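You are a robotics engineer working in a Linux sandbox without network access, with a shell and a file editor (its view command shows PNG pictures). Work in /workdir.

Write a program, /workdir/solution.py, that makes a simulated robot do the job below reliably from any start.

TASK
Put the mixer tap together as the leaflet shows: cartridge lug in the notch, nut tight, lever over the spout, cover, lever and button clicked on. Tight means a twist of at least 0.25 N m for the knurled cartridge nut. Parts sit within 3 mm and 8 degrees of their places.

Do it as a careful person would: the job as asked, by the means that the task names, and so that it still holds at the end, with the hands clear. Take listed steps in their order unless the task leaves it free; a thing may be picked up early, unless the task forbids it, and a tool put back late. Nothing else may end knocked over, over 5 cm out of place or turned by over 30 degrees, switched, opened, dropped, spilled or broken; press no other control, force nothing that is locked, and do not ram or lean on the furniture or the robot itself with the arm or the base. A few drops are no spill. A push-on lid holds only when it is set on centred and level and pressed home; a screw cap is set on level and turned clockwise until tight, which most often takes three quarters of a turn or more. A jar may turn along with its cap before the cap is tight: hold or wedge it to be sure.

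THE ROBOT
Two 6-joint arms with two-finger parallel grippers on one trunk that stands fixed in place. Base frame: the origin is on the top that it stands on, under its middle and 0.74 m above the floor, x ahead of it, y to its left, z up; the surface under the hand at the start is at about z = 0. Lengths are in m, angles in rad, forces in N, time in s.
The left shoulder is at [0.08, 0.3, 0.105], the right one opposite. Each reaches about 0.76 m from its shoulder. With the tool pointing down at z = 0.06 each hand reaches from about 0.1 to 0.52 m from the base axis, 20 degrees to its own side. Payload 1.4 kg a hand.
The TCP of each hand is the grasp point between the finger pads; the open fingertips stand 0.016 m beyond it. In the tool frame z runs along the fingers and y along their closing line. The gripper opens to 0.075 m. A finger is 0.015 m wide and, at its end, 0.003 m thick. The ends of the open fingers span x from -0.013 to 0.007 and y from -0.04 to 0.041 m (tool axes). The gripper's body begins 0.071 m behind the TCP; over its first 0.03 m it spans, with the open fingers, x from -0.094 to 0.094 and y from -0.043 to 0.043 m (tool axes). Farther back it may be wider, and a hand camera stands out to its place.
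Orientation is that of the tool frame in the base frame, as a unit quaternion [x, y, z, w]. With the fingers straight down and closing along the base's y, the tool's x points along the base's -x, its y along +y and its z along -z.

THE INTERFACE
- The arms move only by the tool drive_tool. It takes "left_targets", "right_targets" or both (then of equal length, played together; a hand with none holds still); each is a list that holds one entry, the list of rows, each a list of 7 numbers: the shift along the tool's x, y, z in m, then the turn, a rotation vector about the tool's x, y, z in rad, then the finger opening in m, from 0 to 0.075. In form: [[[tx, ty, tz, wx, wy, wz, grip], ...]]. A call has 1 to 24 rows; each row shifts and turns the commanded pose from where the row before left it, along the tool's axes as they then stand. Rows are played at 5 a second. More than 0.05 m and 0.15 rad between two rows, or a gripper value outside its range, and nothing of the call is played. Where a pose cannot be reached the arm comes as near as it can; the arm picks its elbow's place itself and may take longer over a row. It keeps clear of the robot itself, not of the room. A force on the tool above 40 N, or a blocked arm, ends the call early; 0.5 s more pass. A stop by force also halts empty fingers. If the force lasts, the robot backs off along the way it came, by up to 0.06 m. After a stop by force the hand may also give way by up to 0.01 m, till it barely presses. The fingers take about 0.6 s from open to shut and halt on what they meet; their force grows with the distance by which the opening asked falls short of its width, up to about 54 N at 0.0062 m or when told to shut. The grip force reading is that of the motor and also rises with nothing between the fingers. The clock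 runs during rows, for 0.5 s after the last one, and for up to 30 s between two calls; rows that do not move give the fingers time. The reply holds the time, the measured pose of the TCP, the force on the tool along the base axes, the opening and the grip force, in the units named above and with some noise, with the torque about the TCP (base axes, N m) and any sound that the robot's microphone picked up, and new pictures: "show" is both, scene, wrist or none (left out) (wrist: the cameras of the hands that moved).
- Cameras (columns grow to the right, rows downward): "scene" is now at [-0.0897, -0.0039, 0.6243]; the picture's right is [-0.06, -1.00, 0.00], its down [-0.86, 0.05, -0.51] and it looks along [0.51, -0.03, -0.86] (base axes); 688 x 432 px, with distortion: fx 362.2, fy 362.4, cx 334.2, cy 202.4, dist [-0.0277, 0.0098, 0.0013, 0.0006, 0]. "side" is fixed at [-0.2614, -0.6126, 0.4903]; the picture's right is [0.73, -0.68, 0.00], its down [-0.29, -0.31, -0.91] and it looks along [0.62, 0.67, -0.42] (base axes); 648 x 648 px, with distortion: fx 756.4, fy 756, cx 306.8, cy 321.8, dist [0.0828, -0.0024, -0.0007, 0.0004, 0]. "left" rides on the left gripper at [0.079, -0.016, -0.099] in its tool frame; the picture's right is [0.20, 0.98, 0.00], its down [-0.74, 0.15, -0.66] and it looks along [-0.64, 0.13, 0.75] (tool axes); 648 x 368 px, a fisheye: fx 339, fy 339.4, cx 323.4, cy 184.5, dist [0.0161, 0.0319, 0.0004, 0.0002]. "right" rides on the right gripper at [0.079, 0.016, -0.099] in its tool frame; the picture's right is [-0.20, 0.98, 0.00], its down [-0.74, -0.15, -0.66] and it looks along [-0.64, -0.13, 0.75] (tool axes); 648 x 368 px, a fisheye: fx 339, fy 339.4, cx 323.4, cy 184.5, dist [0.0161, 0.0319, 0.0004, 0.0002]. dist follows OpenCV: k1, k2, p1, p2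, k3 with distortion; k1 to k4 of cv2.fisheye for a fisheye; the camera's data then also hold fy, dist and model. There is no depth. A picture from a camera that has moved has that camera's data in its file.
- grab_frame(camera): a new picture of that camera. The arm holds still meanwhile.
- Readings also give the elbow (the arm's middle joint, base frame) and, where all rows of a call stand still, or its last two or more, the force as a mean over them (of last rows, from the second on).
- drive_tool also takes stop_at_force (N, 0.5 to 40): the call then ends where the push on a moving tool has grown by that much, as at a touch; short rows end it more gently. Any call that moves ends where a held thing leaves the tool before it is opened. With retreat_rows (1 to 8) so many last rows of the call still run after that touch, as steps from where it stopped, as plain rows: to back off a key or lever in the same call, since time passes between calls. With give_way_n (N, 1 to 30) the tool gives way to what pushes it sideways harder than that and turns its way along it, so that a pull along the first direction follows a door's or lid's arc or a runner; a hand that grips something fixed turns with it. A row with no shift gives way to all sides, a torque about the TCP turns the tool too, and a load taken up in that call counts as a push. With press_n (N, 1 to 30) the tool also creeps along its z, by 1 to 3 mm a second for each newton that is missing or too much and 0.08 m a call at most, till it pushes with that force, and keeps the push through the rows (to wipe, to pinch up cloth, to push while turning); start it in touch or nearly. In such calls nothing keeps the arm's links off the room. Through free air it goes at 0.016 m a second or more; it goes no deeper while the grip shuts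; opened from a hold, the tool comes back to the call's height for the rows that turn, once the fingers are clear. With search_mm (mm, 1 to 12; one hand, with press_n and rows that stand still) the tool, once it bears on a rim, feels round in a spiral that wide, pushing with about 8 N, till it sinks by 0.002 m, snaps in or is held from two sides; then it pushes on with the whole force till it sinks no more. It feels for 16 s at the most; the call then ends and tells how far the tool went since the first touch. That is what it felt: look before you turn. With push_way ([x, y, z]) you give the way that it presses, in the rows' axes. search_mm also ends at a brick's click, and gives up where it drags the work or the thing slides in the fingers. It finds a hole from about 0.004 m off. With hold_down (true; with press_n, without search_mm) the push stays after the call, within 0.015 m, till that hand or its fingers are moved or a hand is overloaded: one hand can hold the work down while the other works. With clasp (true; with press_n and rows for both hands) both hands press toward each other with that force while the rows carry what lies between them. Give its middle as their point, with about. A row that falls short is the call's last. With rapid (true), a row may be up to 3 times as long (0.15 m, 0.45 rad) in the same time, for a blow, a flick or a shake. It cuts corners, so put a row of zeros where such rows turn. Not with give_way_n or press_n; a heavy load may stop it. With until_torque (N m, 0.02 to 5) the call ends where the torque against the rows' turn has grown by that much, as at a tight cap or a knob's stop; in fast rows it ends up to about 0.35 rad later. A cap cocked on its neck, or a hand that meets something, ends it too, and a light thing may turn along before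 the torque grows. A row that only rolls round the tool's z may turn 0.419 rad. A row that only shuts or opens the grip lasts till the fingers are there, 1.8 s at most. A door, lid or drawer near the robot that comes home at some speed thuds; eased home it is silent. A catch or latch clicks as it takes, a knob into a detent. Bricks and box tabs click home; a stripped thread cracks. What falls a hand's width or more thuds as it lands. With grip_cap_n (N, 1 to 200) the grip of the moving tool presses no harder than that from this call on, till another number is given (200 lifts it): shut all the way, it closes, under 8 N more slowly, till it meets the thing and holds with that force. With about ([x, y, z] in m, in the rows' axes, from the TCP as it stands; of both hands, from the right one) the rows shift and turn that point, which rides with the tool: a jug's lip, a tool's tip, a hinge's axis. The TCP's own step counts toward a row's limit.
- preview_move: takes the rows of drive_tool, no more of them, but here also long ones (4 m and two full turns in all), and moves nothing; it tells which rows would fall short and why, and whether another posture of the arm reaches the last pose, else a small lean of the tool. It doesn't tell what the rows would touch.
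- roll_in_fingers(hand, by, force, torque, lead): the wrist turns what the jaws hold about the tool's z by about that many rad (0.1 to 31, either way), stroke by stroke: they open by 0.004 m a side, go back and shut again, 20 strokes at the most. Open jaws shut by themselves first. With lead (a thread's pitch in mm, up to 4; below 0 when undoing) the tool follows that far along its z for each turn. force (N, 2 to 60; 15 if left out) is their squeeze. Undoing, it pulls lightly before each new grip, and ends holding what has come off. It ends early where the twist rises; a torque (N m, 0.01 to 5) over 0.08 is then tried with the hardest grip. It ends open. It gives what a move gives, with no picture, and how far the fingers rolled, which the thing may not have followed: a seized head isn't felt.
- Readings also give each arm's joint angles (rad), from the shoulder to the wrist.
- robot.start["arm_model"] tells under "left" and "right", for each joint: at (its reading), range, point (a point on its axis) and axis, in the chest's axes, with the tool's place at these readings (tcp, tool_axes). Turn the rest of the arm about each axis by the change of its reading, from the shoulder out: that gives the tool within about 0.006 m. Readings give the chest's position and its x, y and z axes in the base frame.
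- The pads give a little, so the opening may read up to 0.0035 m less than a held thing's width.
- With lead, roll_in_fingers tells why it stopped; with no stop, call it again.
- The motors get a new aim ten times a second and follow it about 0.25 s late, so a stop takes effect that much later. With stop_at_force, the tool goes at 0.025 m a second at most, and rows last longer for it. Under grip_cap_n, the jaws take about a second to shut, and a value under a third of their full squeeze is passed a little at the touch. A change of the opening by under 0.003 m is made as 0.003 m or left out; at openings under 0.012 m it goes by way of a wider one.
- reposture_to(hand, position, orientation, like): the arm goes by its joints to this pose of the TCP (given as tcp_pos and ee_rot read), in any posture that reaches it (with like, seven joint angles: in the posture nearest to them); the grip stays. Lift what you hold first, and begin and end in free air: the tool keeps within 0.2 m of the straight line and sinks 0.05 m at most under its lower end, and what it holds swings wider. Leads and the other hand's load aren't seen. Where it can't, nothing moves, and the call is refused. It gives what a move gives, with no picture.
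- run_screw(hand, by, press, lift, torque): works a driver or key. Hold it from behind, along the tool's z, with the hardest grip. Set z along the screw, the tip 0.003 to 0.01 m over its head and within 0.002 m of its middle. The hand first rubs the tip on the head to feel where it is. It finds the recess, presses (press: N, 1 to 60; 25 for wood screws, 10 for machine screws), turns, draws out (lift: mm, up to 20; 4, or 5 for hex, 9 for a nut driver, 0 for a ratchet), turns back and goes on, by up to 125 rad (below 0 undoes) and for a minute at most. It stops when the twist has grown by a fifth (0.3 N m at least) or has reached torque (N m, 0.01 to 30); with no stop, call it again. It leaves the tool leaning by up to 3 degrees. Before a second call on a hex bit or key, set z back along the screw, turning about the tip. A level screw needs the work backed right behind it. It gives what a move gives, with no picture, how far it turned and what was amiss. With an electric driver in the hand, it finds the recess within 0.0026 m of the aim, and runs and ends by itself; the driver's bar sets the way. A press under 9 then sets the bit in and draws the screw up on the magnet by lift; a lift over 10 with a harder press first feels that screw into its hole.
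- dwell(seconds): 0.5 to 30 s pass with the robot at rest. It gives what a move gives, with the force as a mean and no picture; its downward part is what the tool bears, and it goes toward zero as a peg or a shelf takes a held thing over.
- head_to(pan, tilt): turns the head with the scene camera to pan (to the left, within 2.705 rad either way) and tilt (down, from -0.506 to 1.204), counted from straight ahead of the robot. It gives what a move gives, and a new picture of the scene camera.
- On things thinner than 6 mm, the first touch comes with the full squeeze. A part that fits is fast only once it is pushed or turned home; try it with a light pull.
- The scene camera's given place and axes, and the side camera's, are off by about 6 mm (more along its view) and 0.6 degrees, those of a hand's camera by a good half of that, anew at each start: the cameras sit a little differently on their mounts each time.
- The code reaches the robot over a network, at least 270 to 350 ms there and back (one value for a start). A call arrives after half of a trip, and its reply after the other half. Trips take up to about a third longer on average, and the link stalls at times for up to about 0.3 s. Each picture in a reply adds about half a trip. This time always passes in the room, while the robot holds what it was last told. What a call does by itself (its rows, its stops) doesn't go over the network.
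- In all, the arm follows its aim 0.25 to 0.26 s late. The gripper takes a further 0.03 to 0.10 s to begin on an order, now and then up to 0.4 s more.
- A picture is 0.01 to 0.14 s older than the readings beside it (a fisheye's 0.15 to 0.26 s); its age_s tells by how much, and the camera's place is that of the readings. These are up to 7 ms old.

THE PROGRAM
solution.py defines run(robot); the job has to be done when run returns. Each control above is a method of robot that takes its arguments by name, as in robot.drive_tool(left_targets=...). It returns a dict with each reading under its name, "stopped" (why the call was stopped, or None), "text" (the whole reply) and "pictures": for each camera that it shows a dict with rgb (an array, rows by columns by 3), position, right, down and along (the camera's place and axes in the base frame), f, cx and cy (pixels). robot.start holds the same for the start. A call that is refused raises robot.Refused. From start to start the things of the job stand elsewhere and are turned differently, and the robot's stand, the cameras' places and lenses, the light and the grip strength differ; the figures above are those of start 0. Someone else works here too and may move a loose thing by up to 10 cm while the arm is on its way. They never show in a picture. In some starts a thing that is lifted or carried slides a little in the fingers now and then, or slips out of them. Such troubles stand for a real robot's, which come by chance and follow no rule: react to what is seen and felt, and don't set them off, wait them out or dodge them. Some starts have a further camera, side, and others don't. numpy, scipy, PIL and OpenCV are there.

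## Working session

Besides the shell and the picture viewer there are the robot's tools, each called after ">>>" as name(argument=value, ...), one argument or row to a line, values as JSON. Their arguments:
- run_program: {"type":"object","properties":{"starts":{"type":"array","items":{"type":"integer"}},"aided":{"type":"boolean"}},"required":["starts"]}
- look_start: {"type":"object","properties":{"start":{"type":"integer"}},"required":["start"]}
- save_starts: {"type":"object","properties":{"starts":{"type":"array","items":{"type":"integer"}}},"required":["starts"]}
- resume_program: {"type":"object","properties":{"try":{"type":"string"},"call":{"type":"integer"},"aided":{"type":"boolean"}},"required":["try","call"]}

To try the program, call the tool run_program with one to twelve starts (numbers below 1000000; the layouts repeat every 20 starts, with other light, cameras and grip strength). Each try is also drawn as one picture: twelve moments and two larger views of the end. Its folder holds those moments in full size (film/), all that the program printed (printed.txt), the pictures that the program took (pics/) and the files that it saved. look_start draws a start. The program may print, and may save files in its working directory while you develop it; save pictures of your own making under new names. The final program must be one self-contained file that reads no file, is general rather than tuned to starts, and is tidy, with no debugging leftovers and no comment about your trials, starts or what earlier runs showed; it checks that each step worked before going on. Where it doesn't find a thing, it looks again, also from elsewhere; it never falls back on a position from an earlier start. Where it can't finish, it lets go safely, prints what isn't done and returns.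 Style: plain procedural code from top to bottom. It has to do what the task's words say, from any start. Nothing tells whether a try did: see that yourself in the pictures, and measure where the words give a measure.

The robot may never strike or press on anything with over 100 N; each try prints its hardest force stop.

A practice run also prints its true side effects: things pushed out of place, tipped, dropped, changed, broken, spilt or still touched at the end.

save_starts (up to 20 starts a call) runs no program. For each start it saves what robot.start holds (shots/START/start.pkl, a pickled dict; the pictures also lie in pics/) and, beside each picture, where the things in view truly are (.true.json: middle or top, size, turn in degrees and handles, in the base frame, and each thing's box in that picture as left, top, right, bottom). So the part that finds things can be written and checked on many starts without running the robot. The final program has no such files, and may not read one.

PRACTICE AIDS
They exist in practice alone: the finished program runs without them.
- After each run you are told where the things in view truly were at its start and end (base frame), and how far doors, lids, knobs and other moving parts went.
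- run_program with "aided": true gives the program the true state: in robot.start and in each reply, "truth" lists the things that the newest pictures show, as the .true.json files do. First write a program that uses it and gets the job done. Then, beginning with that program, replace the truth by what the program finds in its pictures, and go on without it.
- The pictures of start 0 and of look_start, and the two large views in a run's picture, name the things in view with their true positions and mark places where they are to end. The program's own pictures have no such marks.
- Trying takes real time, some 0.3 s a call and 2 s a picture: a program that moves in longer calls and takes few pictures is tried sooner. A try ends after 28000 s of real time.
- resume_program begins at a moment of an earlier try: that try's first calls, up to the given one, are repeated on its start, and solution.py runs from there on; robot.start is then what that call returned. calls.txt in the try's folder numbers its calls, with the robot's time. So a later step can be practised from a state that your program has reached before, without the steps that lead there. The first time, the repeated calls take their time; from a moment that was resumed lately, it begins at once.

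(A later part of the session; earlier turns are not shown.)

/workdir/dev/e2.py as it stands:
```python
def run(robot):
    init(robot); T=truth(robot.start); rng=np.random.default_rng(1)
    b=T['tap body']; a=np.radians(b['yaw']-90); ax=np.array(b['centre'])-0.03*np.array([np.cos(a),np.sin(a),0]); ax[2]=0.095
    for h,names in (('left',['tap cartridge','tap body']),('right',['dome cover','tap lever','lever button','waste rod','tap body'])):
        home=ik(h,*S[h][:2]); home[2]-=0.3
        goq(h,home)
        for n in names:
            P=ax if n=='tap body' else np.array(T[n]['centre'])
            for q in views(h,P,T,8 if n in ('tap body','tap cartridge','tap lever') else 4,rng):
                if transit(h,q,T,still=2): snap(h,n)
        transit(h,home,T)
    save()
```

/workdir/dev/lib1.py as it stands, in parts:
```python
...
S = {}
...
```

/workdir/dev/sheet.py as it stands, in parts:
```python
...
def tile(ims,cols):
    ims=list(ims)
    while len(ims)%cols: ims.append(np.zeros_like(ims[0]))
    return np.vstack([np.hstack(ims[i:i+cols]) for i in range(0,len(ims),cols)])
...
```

View /workdir/pics/m2.png

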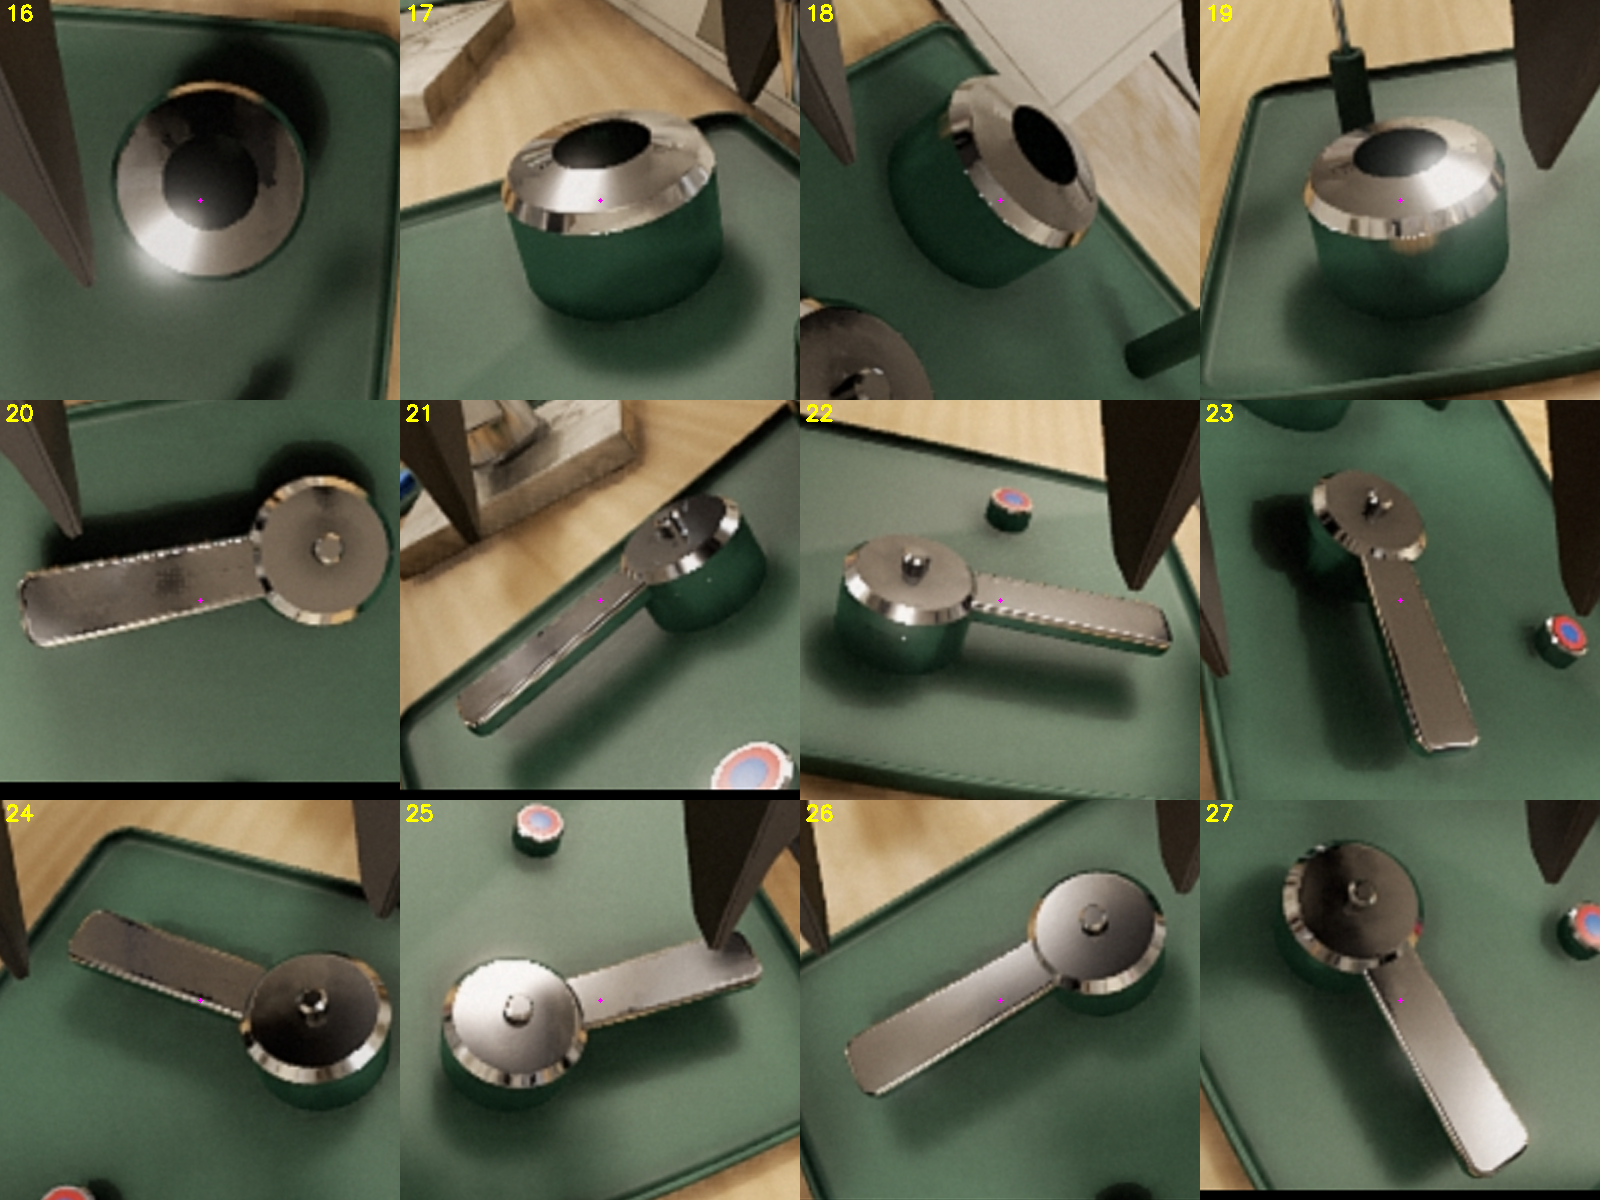

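View /workdir/pics/m.png

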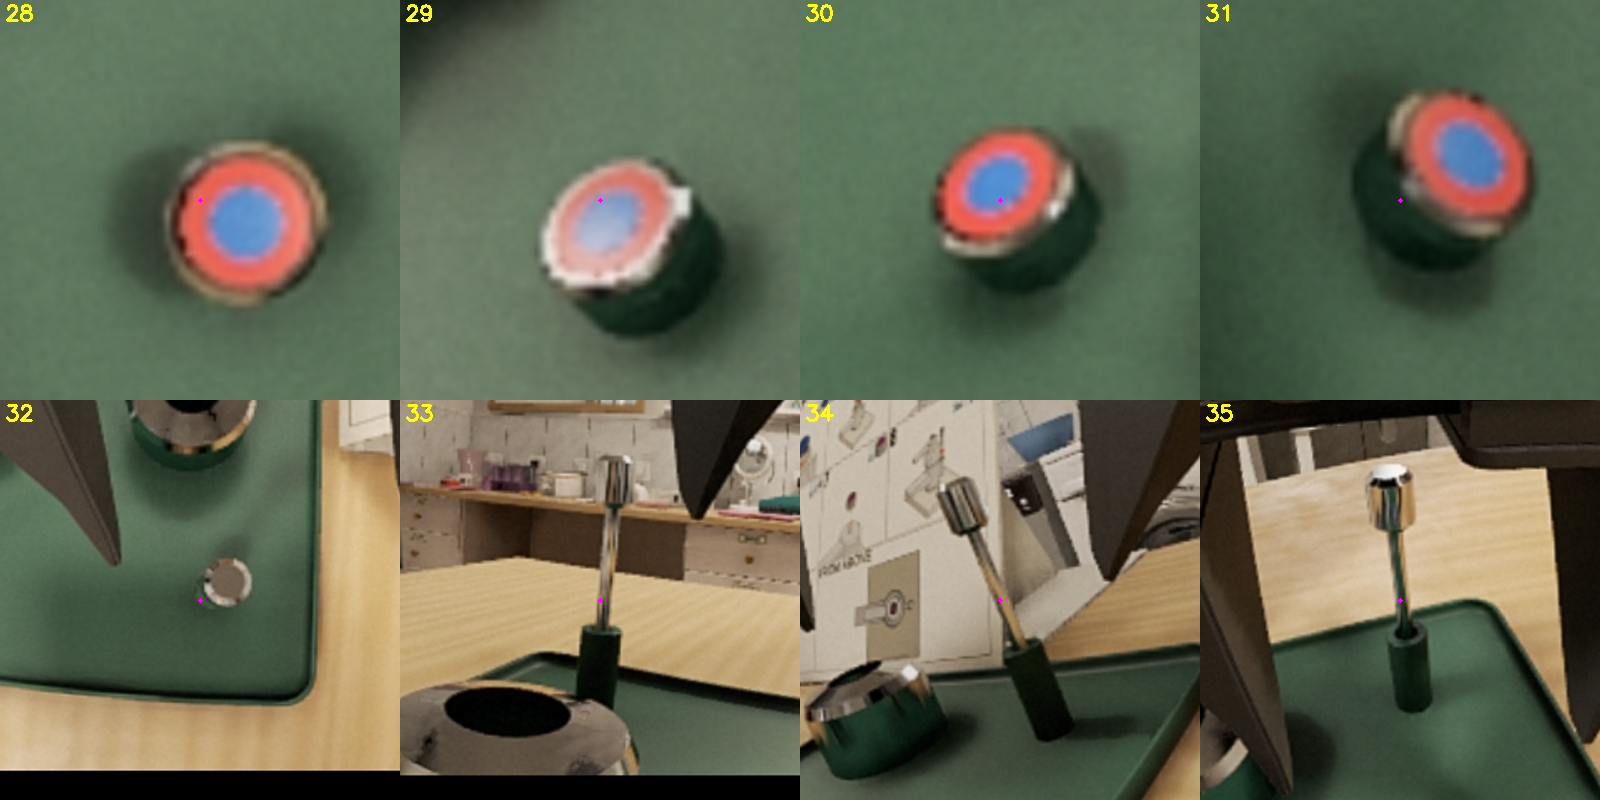

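```bash
cd /workdir
python3 - <<'EOF'
import pickle,cv2,numpy as np,sys
sys.path.insert(0,'dev')
from sheet import *
D=pickle.load(open('runs/005_start0/data.pkl','rb'))
ims=[]
for i in (8,36,37,11):
    im=cv2.resize(D['pics'][i]['pic']['rgb'][::-1,::-1,::-1],None,fx=1.5,fy=1.5,interpolation=cv2.INTER_CUBIC); ims.append(im)
cv2.imwrite('pics/m.png',tile(ims,2))
print(D['pics'][8]['truth'][:2], D['pics'][8]['pic'].keys())
print([ (l['r'].get('truth') is not None) for l in D['log'][:5]])
EOF
```

```text
[{'name': 'tap body', 'centre': [0.25, -0.007, 0.056], 'size': [0.16, 0.179, 0.112], 'yaw': -28.0, 'tilt': 0, 'foot_top_z': [0.0, 0.112]}, {'name': 'seal plate', 'centre': [0.185, 0.185, 0.011], 'size': [0.034, 0.034, 0.012], 'yaw': -90.0, 'tilt': 0, 'foot_top_z': [0.005, 0.017]}] dict_keys(['position', 'right', 'down', 'along', 'f', 'cx', 'cy', 'fy', 'dist', 'model', 'age_s', 'rgb'])
[True, True, True, True, True]
```

View /workdir/pics/m.png

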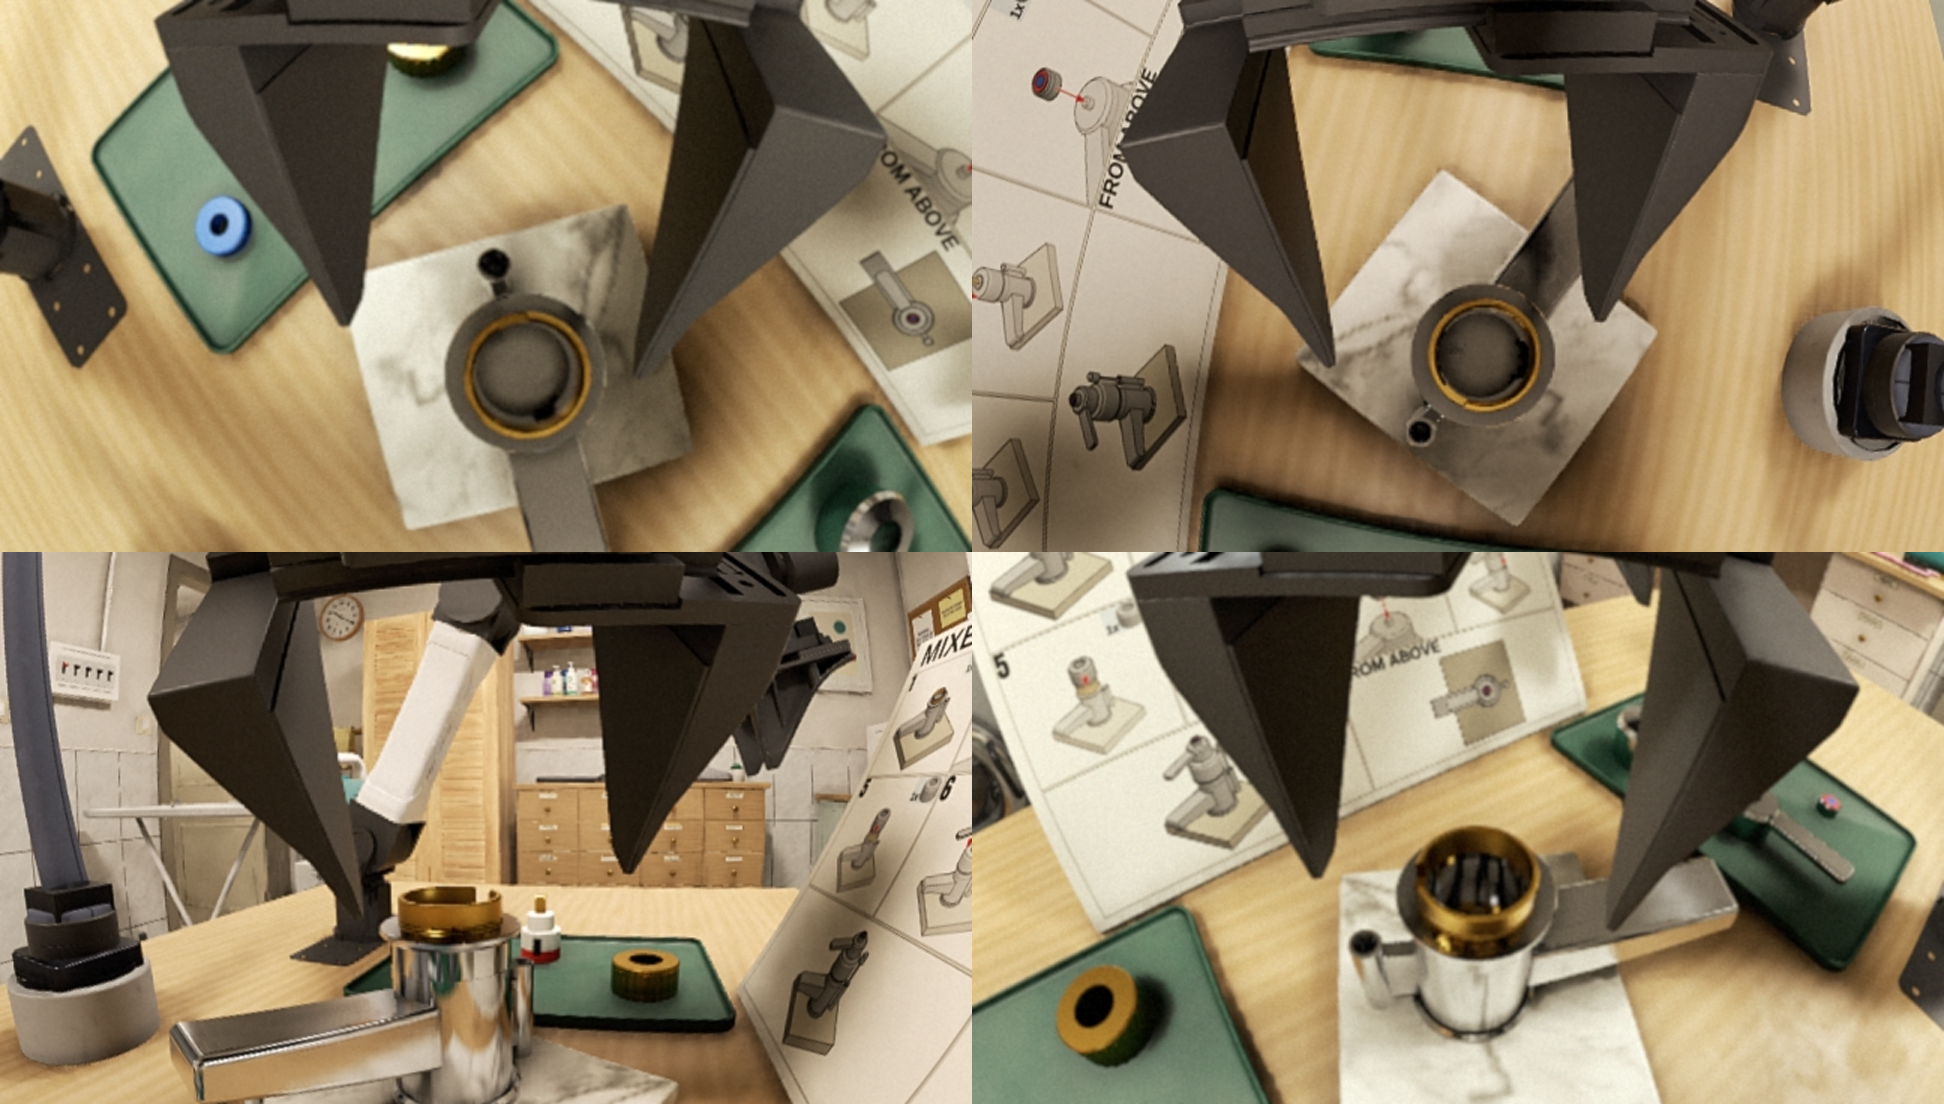

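```bash
cd /workdir; cat > dev/vis0.py <<'EOF'
import numpy as np, cv2
from scipy.spatial.transform import Rotation as Rot
from scipy.spatial import ConvexHull
np.set_printoptions(precision=4, suppress=True, linewidth=200)

def frame(p=(0,0,0),R=None,yaw=0.0):
    T=np.eye(4); T[:3,3]=p
    T[:3,:3]=cv2.Rodrigues(np.array([0.0,0.0,yaw]))[0] if R is None else R
    return T
def nudge(d): return frame(d[:3],cv2.Rodrigues(np.array(d[3:6],float))[0])
def inv(T): return frame(-T[:3,:3].T@T[:3,3],T[:3,:3].T)
def put(T,X): return X@T[:3,:3].T+T[:3,3]
def camera_frame(pic):
    u,_,v=np.linalg.svd(np.c_[pic['right'],pic['down'],pic['along']])
    return frame(pic['position'],u@v)
def project(pic,X):
    k=pic['dist']; r=np.hypot(X[:,0],X[:,1])+1e-12
    if pic['model']=='fisheye':
        t=np.minimum(np.arctan2(r,X[:,2]),1.6); t2=t*t
        xy=X[:,:2]*(t*(1+t2*(k[0]+t2*(k[1]+t2*(k[2]+t2*k[3]))))/r)[:,None]
    else:
        xy=X[:,:2]/np.maximum(X[:,2],0.5*r)[:,None]; x,y=xy.T; r2=x*x+y*y
        xy=xy*(1+r2*(k[0]+r2*(k[1]+r2*k[4])))[:,None]+np.c_[2*k[2]*x*y+k[3]*(r2+2*x*x),k[2]*(r2+2*y*y)+2*k[3]*x*y]
    return xy*[pic['f'],pic['fy']]+[pic['cx'],pic['cy']]
def rays(pic,uv):
    K=np.array([[pic['f'],0,pic['cx']],[0,pic['fy'],pic['cy']],[0,0,1.0]]); uv=np.array(uv,float).reshape(-1,1,2)
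    xy=(cv2.fisheye.undistortPoints if pic['model']=='fisheye' else cv2.undistortPoints)(uv,K,np.array(pic['dist'],float))[:,0]
    d=np.c_[xy,np.ones(len(xy))]; return d/np.linalg.norm(d,axis=1,keepdims=True)

# edge rows: point(3) tangent(3) outward(3) facing(1) tint(3)
NONE=(0,0,0); GREEN=(-1,1,0); GREY=(-0.7,0,0.7); BRASS=(0.7,0,-0.7); BLUE=(-1,0,1); RED=(1,-1,0)
def edge_rows(P,T,O,facing,tint):
    n=len(P); return np.c_[P,np.broadcast_to(T,(n,3)),np.broadcast_to(O,(n,3)),np.full(n,facing),np.broadcast_to(tint,(n,3))]
def ring(r,z,n=40,x=0.0,y=0.0,facing=0,tint=NONE,arc=(0,2*np.pi)):
    a=arc[0]+(arc[1]-arc[0])*(np.arange(n)+0.5)/n; O=np.c_[np.cos(a),np.sin(a),0*a]
    return edge_rows(O*r+[x,y,z],np.c_[-O[:,1],O[:,0],0*a],O,facing,tint)
def bar(a,b,n,out=(0,0,0),facing=0,tint=NONE):
    a,b=np.array(a,float),np.array(b,float)
    return edge_rows(a+(b-a)*((np.arange(n)+0.5)/n)[:,None],(b-a)/np.linalg.norm(b-a),out,facing,tint)
def oblong(x0,x1,y0,y1,z,cut,n,facing,tint):
    return np.vstack([bar((x0+cut,y0,z),(x1-cut,y0,z),n,(0,-1,0),facing,tint),bar((x0+cut,y1,z),(x1-cut,y1,z),n,(0,1,0),facing,tint),
                      bar((x0,y0+cut,z),(x0,y1-cut,z),n,(-1,0,0),facing,tint),bar((x1,y0+cut,z),(x1,y1-cut,z),n,(1,0,0),facing,tint)])
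def block(corners): return ConvexHull(np.array(corners,float)).equations
def box(x0,x1,y0,y1,z0,z1): return block([(x,y,z) for x in (x0,x1) for y in (y0,y1) for z in (z0,z1)])
def shape(edges=(),walls=(),tubes=(),blocks=()):
    return dict(edges=np.vstack(list(edges)+[np.zeros((0,13))]),walls=list(walls),tubes=list(tubes),blocks=list(blocks))
def outline(sh,eye):
    E=[sh['edges']]
    for x,y,r,z0,z1,n,tint in sh['walls']:
        d=np.hypot(eye[0]-x,eye[1]-y); a=np.arctan2(eye[1]-y,eye[0]-x)
        for s in (-1,1):
            b=a+s*np.arccos(min(r/d,1)); o=np.array([np.cos(b),np.sin(b),0])
            E.append(bar(o*r+[x,y,z0],o*r+[x,y,z1],n,o,0,tint))
    E=np.vstack(E)
    return E, E[:,9]*np.sum(E[:,6:9]*(eye-E[:,:3]),1)>=0
def hidden(sh,X,eye,skin=0.0006):
    D=eye-X; out=np.zeros(len(X),bool)
    for x,y,ri,ro,z0,z1 in sh['tubes']:
        dz=np.where(np.abs(D[:,2])<1e-9,1e-9,D[:,2]); ta,tb=(z0+skin-X[:,2])/dz,(z1-skin-X[:,2])/dz
        P=X[:,:2]-[x,y]; a=np.sum(D[:,:2]**2,1)+1e-12; mid=-np.sum(P*D[:,:2],1)/a; miss=np.sum(P**2,1)-a*mid**2
        half=np.sqrt(np.maximum((ro-skin)**2-miss,0)/a)
        t0=np.maximum(np.maximum(np.minimum(ta,tb),mid-half),0); t1=np.minimum(np.minimum(np.maximum(ta,tb),mid+half),1)
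        half=np.sqrt(np.maximum((ri+skin)**2-miss,0)/a) if ri else -1
        out|=(t1>t0)&((t0<mid-half)|(t1>mid+half))
    for B in sh['blocks']:
        h=X@B[:,:3].T+B[:,3]+skin; v=D@B[:,:3].T; t=-h/np.where(np.abs(v)<1e-12,1e-12,v)
        out|=np.minimum(np.where(v>=0,t,1).min(1),1)>np.maximum(np.where(v<0,t,0).max(1),0)
    return out
def smooth(pic):
    if 'soft' not in pic: pic['soft']=cv2.GaussianBlur(pic['rgb'].astype(np.float32),(0,0),0.7)
    return pic['soft']
def probe(pic,uv,normal,tint,reach):
    """Edge candidates along the normals: their offsets and their strengths."""
    s=np.arange(-reach-3,reach+3.1,0.5); tangent=normal[:,::-1]*[1,-1]; prof=0
    for t in (-1.2,0,1.2):
        m=(uv+t*tangent)[:,None]+s[None,:,None]*normal[:,None]
        prof=prof+cv2.remap(smooth(pic),m.astype(np.float32),None,cv2.INTER_LINEAR,borderMode=cv2.BORDER_REPLICATE)/3
    g=np.linalg.norm(prof[:,2:]-prof[:,:-2],axis=2)
    a,b,c=g[:,4:-6],g[:,5:-5],g[:,6:-4]
    off=s[6:-6]+0.25*np.clip((c-a)/(2*b-a-c+1e-6),-1,1)
    rel=b/(prof[:,6:-6].mean(2)+40)
    strength=np.where((b>a)&(b>=c),rel**2/(rel**2+0.1**2),0)
    logs=np.log(prof+12); change=np.einsum('nkc,nc->nk',logs[:,1:-11]-logs[:,11:-1],tint)
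    gate=np.where(tint.any(1)[:,None],np.clip(change/0.12,0,1),1)
    return off,strength*gate
def lift(pic,Xc):
    uv=project(pic,Xc)
    return uv,np.stack([(project(pic,Xc+1e-5*e)-uv)/1e-5 for e in np.eye(3)],2)
EOF
cat > dev/geo.py <<'EOF'
exec(open('/workdir/dev/vis0.py').read())
import pickle,json,os,sys
from sheet import tile
G=dict(tx=0.14,ty=0.095,tz=0.011,txb=0.14,tyb=0.095,
 s0=-0.055,s1=0.075,sy=0.08,sz=0.02,ax=0.0345,
 cri=0.018,cro=0.0205,cz=0.112,fr=0.028,fz=0.098,fz0=0.096,br=0.024,footr=0.027,footz=0.024,
 tux=-0.042,tur=0.006,turi=0.004,tuz=0.08,tuz0=0.04,spx=0.124,spw=0.017,spz0=0.07,spz1=0.07,
 nr=0.025,nz=0.024,nri=0.0125,nzi=0.024,nrb=0.025,
 sr=0.017,szz=0.012,sri=0.0065,
 kr=0.0175,kz=0.028,kred=0.01,kr2=0.012,kz2=0.044,ks=0.0045,kz3=0.058,lugx=0.0205,lugw=0.003,lugz0=0.008,lugz1=0.02,
 dr=0.028,dz=0.028,dr2=0.0255,dz2=0.033,dri=0.0135,dz3=0.037,
 lr=0.021,lz=0.021,lr2=0.018,lz2=0.025,pr=0.0035,pz=0.031,bx=0.086,bw=0.011,bz=0.024,bz0=0.016,
 ur=0.0095,uz=0.009,ur2=0.0078,uz2=0.011,ur3=0.0042,
 rr=0.003,rk=0.007,rz0=0.079,rz1=0.094,rk2=0.005,rz2=0.096,hr=0.0065,hz=0.035)
if os.path.exists('/workdir/dev/geo.json'): G.update(json.load(open('/workdir/dev/geo.json')))
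def shapes(G):
    g=type('g',(),G); S={}
    tray=[oblong(-g.tx,g.tx,-g.ty,g.ty,g.tz,0.018,20,-1,GREEN),oblong(-g.txb,g.txb,-g.tyb,g.tyb,0,0.018,20,1,GREEN)]
    S['green cartridge tray']=shape(tray); S['green lever tray']=shape(tray)
    S['tap body']=shape([oblong(g.s0,g.s1,-g.sy,g.sy,g.sz,0.004,16,-1,GREY),oblong(g.s0,g.s1,-g.sy,g.sy,0,0.004,16,1,GREY),oblong(g.s0,g.s1,-g.sy,g.sy,g.sz,0.004,16,1,NONE),
        ring(g.cri,g.cz,arc=(-2.8,2.8)),ring(g.cro,g.cz,arc=(-2.8,2.8)),ring(g.fr,g.fz,facing=-1),ring(g.fr,g.fz0,facing=1),ring(g.footr,g.footz),ring(g.turi,g.tuz,12,g.tux),ring(g.tur,g.tuz,14,g.tux,facing=-1)]
        +[bar((0.03,s*g.spw,g.spz0),(g.spx-0.004,s*g.spw,g.spz1),12) for s in (-1,1)]+[bar((g.spx,-g.spw+0.004,g.spz1),(g.spx,g.spw-0.004,g.spz1),5)],
        [(0,0,g.cro,0.102,0.111,4,NONE),(0,0,g.br,0.028,0.092,12,NONE),(g.tux,0,g.tur,g.tuz0,g.tuz,6,NONE)],
        [(0,0,g.cri,g.cro,0.09,g.cz),(0,0,g.cri,g.fr,g.fz0,g.fz),(0,0,g.cri,g.br,0,g.fz),(g.tux,0,g.turi,g.tur,g.tuz0,g.tuz)],
        [box(g.s0,g.s1,-g.sy,g.sy,0,g.sz),block([(x,s*g.spw,z-d) for x,z in ((0.02,g.spz0),(g.spx,g.spz1)) for s in (-1,1) for d in (0,0.022)]),box(g.tux,-0.02,-0.003,0.003,0.045,0.07)])
    S['knurled cartridge nut']=shape([ring(g.nr,g.nz,facing=-1),ring(g.nri,g.nzi,24),ring(g.nrb,0,facing=1)],[(0,0,g.nrb,0.002,0.02,5,NONE)],[(0,0,g.nri,g.nr,0,g.nz)])
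    S['seal plate']=shape([ring(g.sr,g.szz,facing=-1),ring(g.sri,g.szz,16),ring(g.sr,0,facing=1)],[(0,0,g.sr,0.002,0.01,3,NONE)],[(0,0,g.sri,g.sr,0,g.szz)])
    S['tap cartridge']=shape([ring(g.kr,0,facing=1),ring(g.kr,g.kred,facing=1),ring(g.kr,g.kz),ring(g.kr2,g.kz2,30),oblong(-g.ks,g.ks,-g.ks,g.ks,g.kz3,0.001,3,-1,NONE),oblong(-g.ks,g.ks,-g.ks,g.ks,g.kz2,0.001,3,1,NONE)]
        +[bar((a*g.ks,b*g.ks,g.kz2+0.002),(a*g.ks,b*g.ks,g.kz3-0.002),4) for a in (-1,1) for b in (-1,1)]
        +[bar((-g.lugx,b*g.lugw,g.lugz0+0.001),(-g.lugx,b*g.lugw,g.lugz1-0.001),4) for b in (-1,1)]+[bar((-g.lugx,-0.002,g.lugz0),(-g.lugx,0.002,g.lugz0),3),bar((-g.kr,-0.002,g.lugz1),(-g.kr,0.002,g.lugz1),3)],
        [(0,0,g.kr,0.002,0.026,8,NONE),(0,0,g.kr2,0.03,0.042,4,NONE)],[(0,0,0,g.kr,0,g.kz),(0,0,0,g.kr2,0,g.kz2)],[box(-g.ks,g.ks,-g.ks,g.ks,0.04,g.kz3),box(-g.lugx,0,-g.lugw,g.lugw,g.lugz0,g.lugz1)])
    S['dome cover']=shape([ring(g.dr,0,facing=1),ring(g.dr,g.dz),ring(g.dr2,g.dz2),ring(g.dri,g.dz3,24)],[(0,0,g.dr,0.002,0.026,6,NONE)],[(0,0,0,g.dr,0,g.dz),(0,0,0,g.dr2,0,g.dz2),(0,0,0,g.dri,0,g.dz3)])
    S['tap lever']=shape([ring(g.lr,0,facing=1),ring(g.lr,g.lz,arc=(0.6,5.68)),ring(g.lr2,g.lz2),ring(g.pr,g.pz,10)]+[bar((0.022,s*g.bw,g.bz),(g.bx-0.005,s*g.bw,g.bz),12) for s in (-1,1)]+[bar((0.022,s*g.bw,g.bz0),(g.bx-0.005,s*g.bw,g.bz0),12,(0,s,0),1) for s in (-1,1)]+[bar((g.bx,-0.007,g.bz),(g.bx,0.007,g.bz),4)],
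        [(0,0,g.lr,0.002,0.019,5,NONE),(0,0,g.pr,0.026,0.03,2,NONE)],[(0,0,0,g.lr,0,g.lz),(0,0,0,g.lr2,0,g.lz2),(0,0,0,g.pr,0,g.pz)],[box(0,g.bx,-g.bw,g.bw,g.bz0,g.bz)])
    S['lever button']=shape([ring(g.ur,0,20,facing=1),ring(g.ur,g.uz,20),ring(g.ur2,g.uz2,20),ring(g.ur3,g.uz2,14)],[(0,0,g.ur,0.001,0.008,2,NONE)],[(0,0,0,g.ur,0,g.uz),(0,0,0,g.ur2,0,g.uz2)])
    S['waste rod']=shape([ring(g.rk2,g.rz2,14),ring(g.rk,g.rz0,14,facing=1),ring(g.hr,g.hz,14),ring(g.hr,0,14,facing=1)],[(0,0,g.rr,0.037,0.076,12,NONE),(0,0,g.rk,0.081,0.093,4,NONE),(0,0,g.hr,0.002,0.033,6,NONE)],[(0,0,0,g.rk,g.rz0,g.rz2),(0,0,0,g.hr,0,g.hz),(0,0,0,g.rr,0,0.09)])
    return S
def poses(truth,G):
    P={}
    for t in truth:
        n=t['name']; yaw=np.radians(t['yaw']-90); c=np.array(t['centre']); c[2]=t['foot_top_z'][0]
        off={'tap body':-G['ax'],'tap lever':-0.0325,'tap cartridge':0.0015}.get(n,0)
        P[n]=frame(c+off*np.array([np.cos(yaw),np.sin(yaw),0]),yaw=yaw)
    return P
FM=np.array([(95,0),(105,30),(135,120),(215,228),(240,228),(255,200),(270,45),(330,40),(345,0),(445,0),(440,60),(412,255),(432,265),(470,215),(602,95),(560,20),(540,0)])
def mask(h):
    m=np.zeros((368,648),np.uint8); cv2.fillPoly(m,[FM],1); m[:12,90:560]=1
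    if h=='right': m=m[:,::-1].copy(); m[:45,160:540]=1
    return cv2.dilate(m[::-1,::-1],np.ones((13,13),np.uint8))
MASK={h:mask(h) for h in ('left','right')}
def sample(pic,h,C,S,P,names=None):
    out=[]
    for n in names or S:
        if n not in P: continue
        eye=put(inv(P[n]),C[:3,3]); E,ok=outline(S[n],eye); X=put(P[n],E[:,:3]); Xc=put(inv(C),X); uv=project(pic,Xc); H,W=pic['rgb'].shape[:2]
        ok&=(uv[:,0]>4)&(uv[:,0]<W-5)&(uv[:,1]>4)&(uv[:,1]<H-5)&(np.linalg.norm(Xc,axis=1)<(0.5 if h in MASK else 2))
        if h in MASK: ok[ok]&=MASK[h][uv[ok,1].astype(int),uv[ok,0].astype(int)]==0
        if not ok.any(): continue
        for m in S:
            if m in P: ok[ok]&=~hidden(S[m],put(inv(P[m]),X[ok]),put(inv(P[m]),C[:3,3]))
        if not ok.any(): continue
        E,Xc=E[ok],Xc[ok]; uv,J=lift(pic,Xc); Rr=C[:3,:3].T@P[n][:3,:3]
        t=np.einsum('nij,nj->ni',J,E[:,3:6]@Rr.T); nrm=t[:,::-1]*[1,-1]/np.linalg.norm(t,axis=1,keepdims=True)
        nrm*=np.where(np.sum(nrm*np.einsum('nij,nj->ni',J,E[:,6:9]@Rr.T),1)<0,-1,1)[:,None]
        Jn=np.einsum('ni,nij->nj',nrm,J)
        out.append(dict(n=n,ok=ok,E=E,uv=uv,nrm=nrm,Jobj=Jn@Rr,Jcam=-np.c_[Jn,np.cross(Xc,Jn)],eye=eye))
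    return out
def em(off,st,J,d,sig,out=0.15):
    w=st*np.exp(-0.5*((off-(J@d)[:,None])/sig)**2); W=w.sum(1)
    return (w*off).sum(1)/(W+1e-12),W/(W+out),np.log1p(W/out).sum()
def fitcam(pic,h,C0,S,P,names=None,sd=np.array([0.005]*3+[0.03]*3),C=None,stages=((24,(8,5,3,2)),(6,(2,1.4,1)),(3,(1,0.8)))):
    C=C0 if C is None else C; rng=np.random.default_rng(0)
    for reach,sigs in stages:
        sm=sample(pic,h,C,S,P,names)
        if not sm: return C,0,np.zeros((6,6))
        cat=lambda k:np.vstack([s[k] for s in sm]); off,st=probe(pic,cat('uv'),cat('nrm'),cat('E')[:,10:],reach); J=cat('Jcam')
        D=inv(C0)@C; x=np.r_[D[:3,3],cv2.Rodrigues(D[:3,:3])[0].ravel()]; best=None
        for k in range(10 if reach>10 else 1):
            d=rng.normal(0,0.6,6)*sd*(k>0)
            for sig in sigs[k%3 if reach>10 else 0:]:
                for it in range(4):
                    y,w,sc=em(off,st,J,d,sig); w=w/(sig**2*2)
                    H=J.T@(J*w[:,None]); d=np.linalg.solve(H+np.diag(sd**-2),J.T@(w*y)-x/sd**2)
            sc-=0.5*np.sum(((x+d)/sd)**2)*2
            if best is None or sc>best[0]: best=(sc,d,H)
        C=C@nudge(best[1])
    return C,best[0]/len(J),best[2]
def draw(pic,h,C,S,P,scale=1.5,names=None):
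    im=cv2.resize(pic['rgb'][:,:,::-1],None,fx=scale,fy=scale,interpolation=cv2.INTER_CUBIC)
    for s in sample(pic,h,C,S,P,names):
        for u in s['uv']: cv2.circle(im,tuple((((u+0.5)*scale-0.5)*16).astype(int).tolist()),16,(255,0,255),-1,cv2.LINE_AA,4)
    return im[::-1,::-1].copy() if h in MASK else im
def load(*runs):
    V=[]
    for r in runs:
        D=pickle.load(open(f'/workdir/runs/{r}/data.pkl','rb'))
        for x in D['pics']: x['truth']=D['start']['truth']; x['C0']=camera_frame(x['pic']); x['run']=r; V.append(x)
    return V
EOF
cat > dev/t.py <<'EOF'
exec(open('/workdir/dev/geo.py').read())
V=load('005_start0'); S=shapes(G); ims=[]
for i in (8,36,37,11):
    v=V[i]; P=poses(v['truth'],G)
    C,sc,H=fitcam(v['pic'],v['h'],v['C0'],S,P); D=inv(v['C0'])@C
    print(i,sc,D[:3,3]*1000,np.degrees(cv2.Rodrigues(D[:3,:3])[0].ravel()))
    ims.append(draw(v['pic'],v['h'],C,S,P))
cv2.imwrite('/workdir/pics/m.png',tile(ims,2))
EOF
cd dev; time python3 t.py
```

```text
8 1.0187307065204787 [2.74   7.6421 6.7488] [0.5267 0.1635 0.2419]
36 1.0390145397189214 [20.218  -2.9063  1.7124] [-0.8419 -3.6613  0.8709]
37 1.1730418064506678 [ -4.1621   0.3584 -15.4698] [0.0913 0.5988 4.0038]
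11 0.9249872118968929 [ 0.1196 -1.0531  5.2172] [0.7378 0.5548 1.2365]
real	0m0.955s
user	0m0.847s
sys	0m0.213s
```

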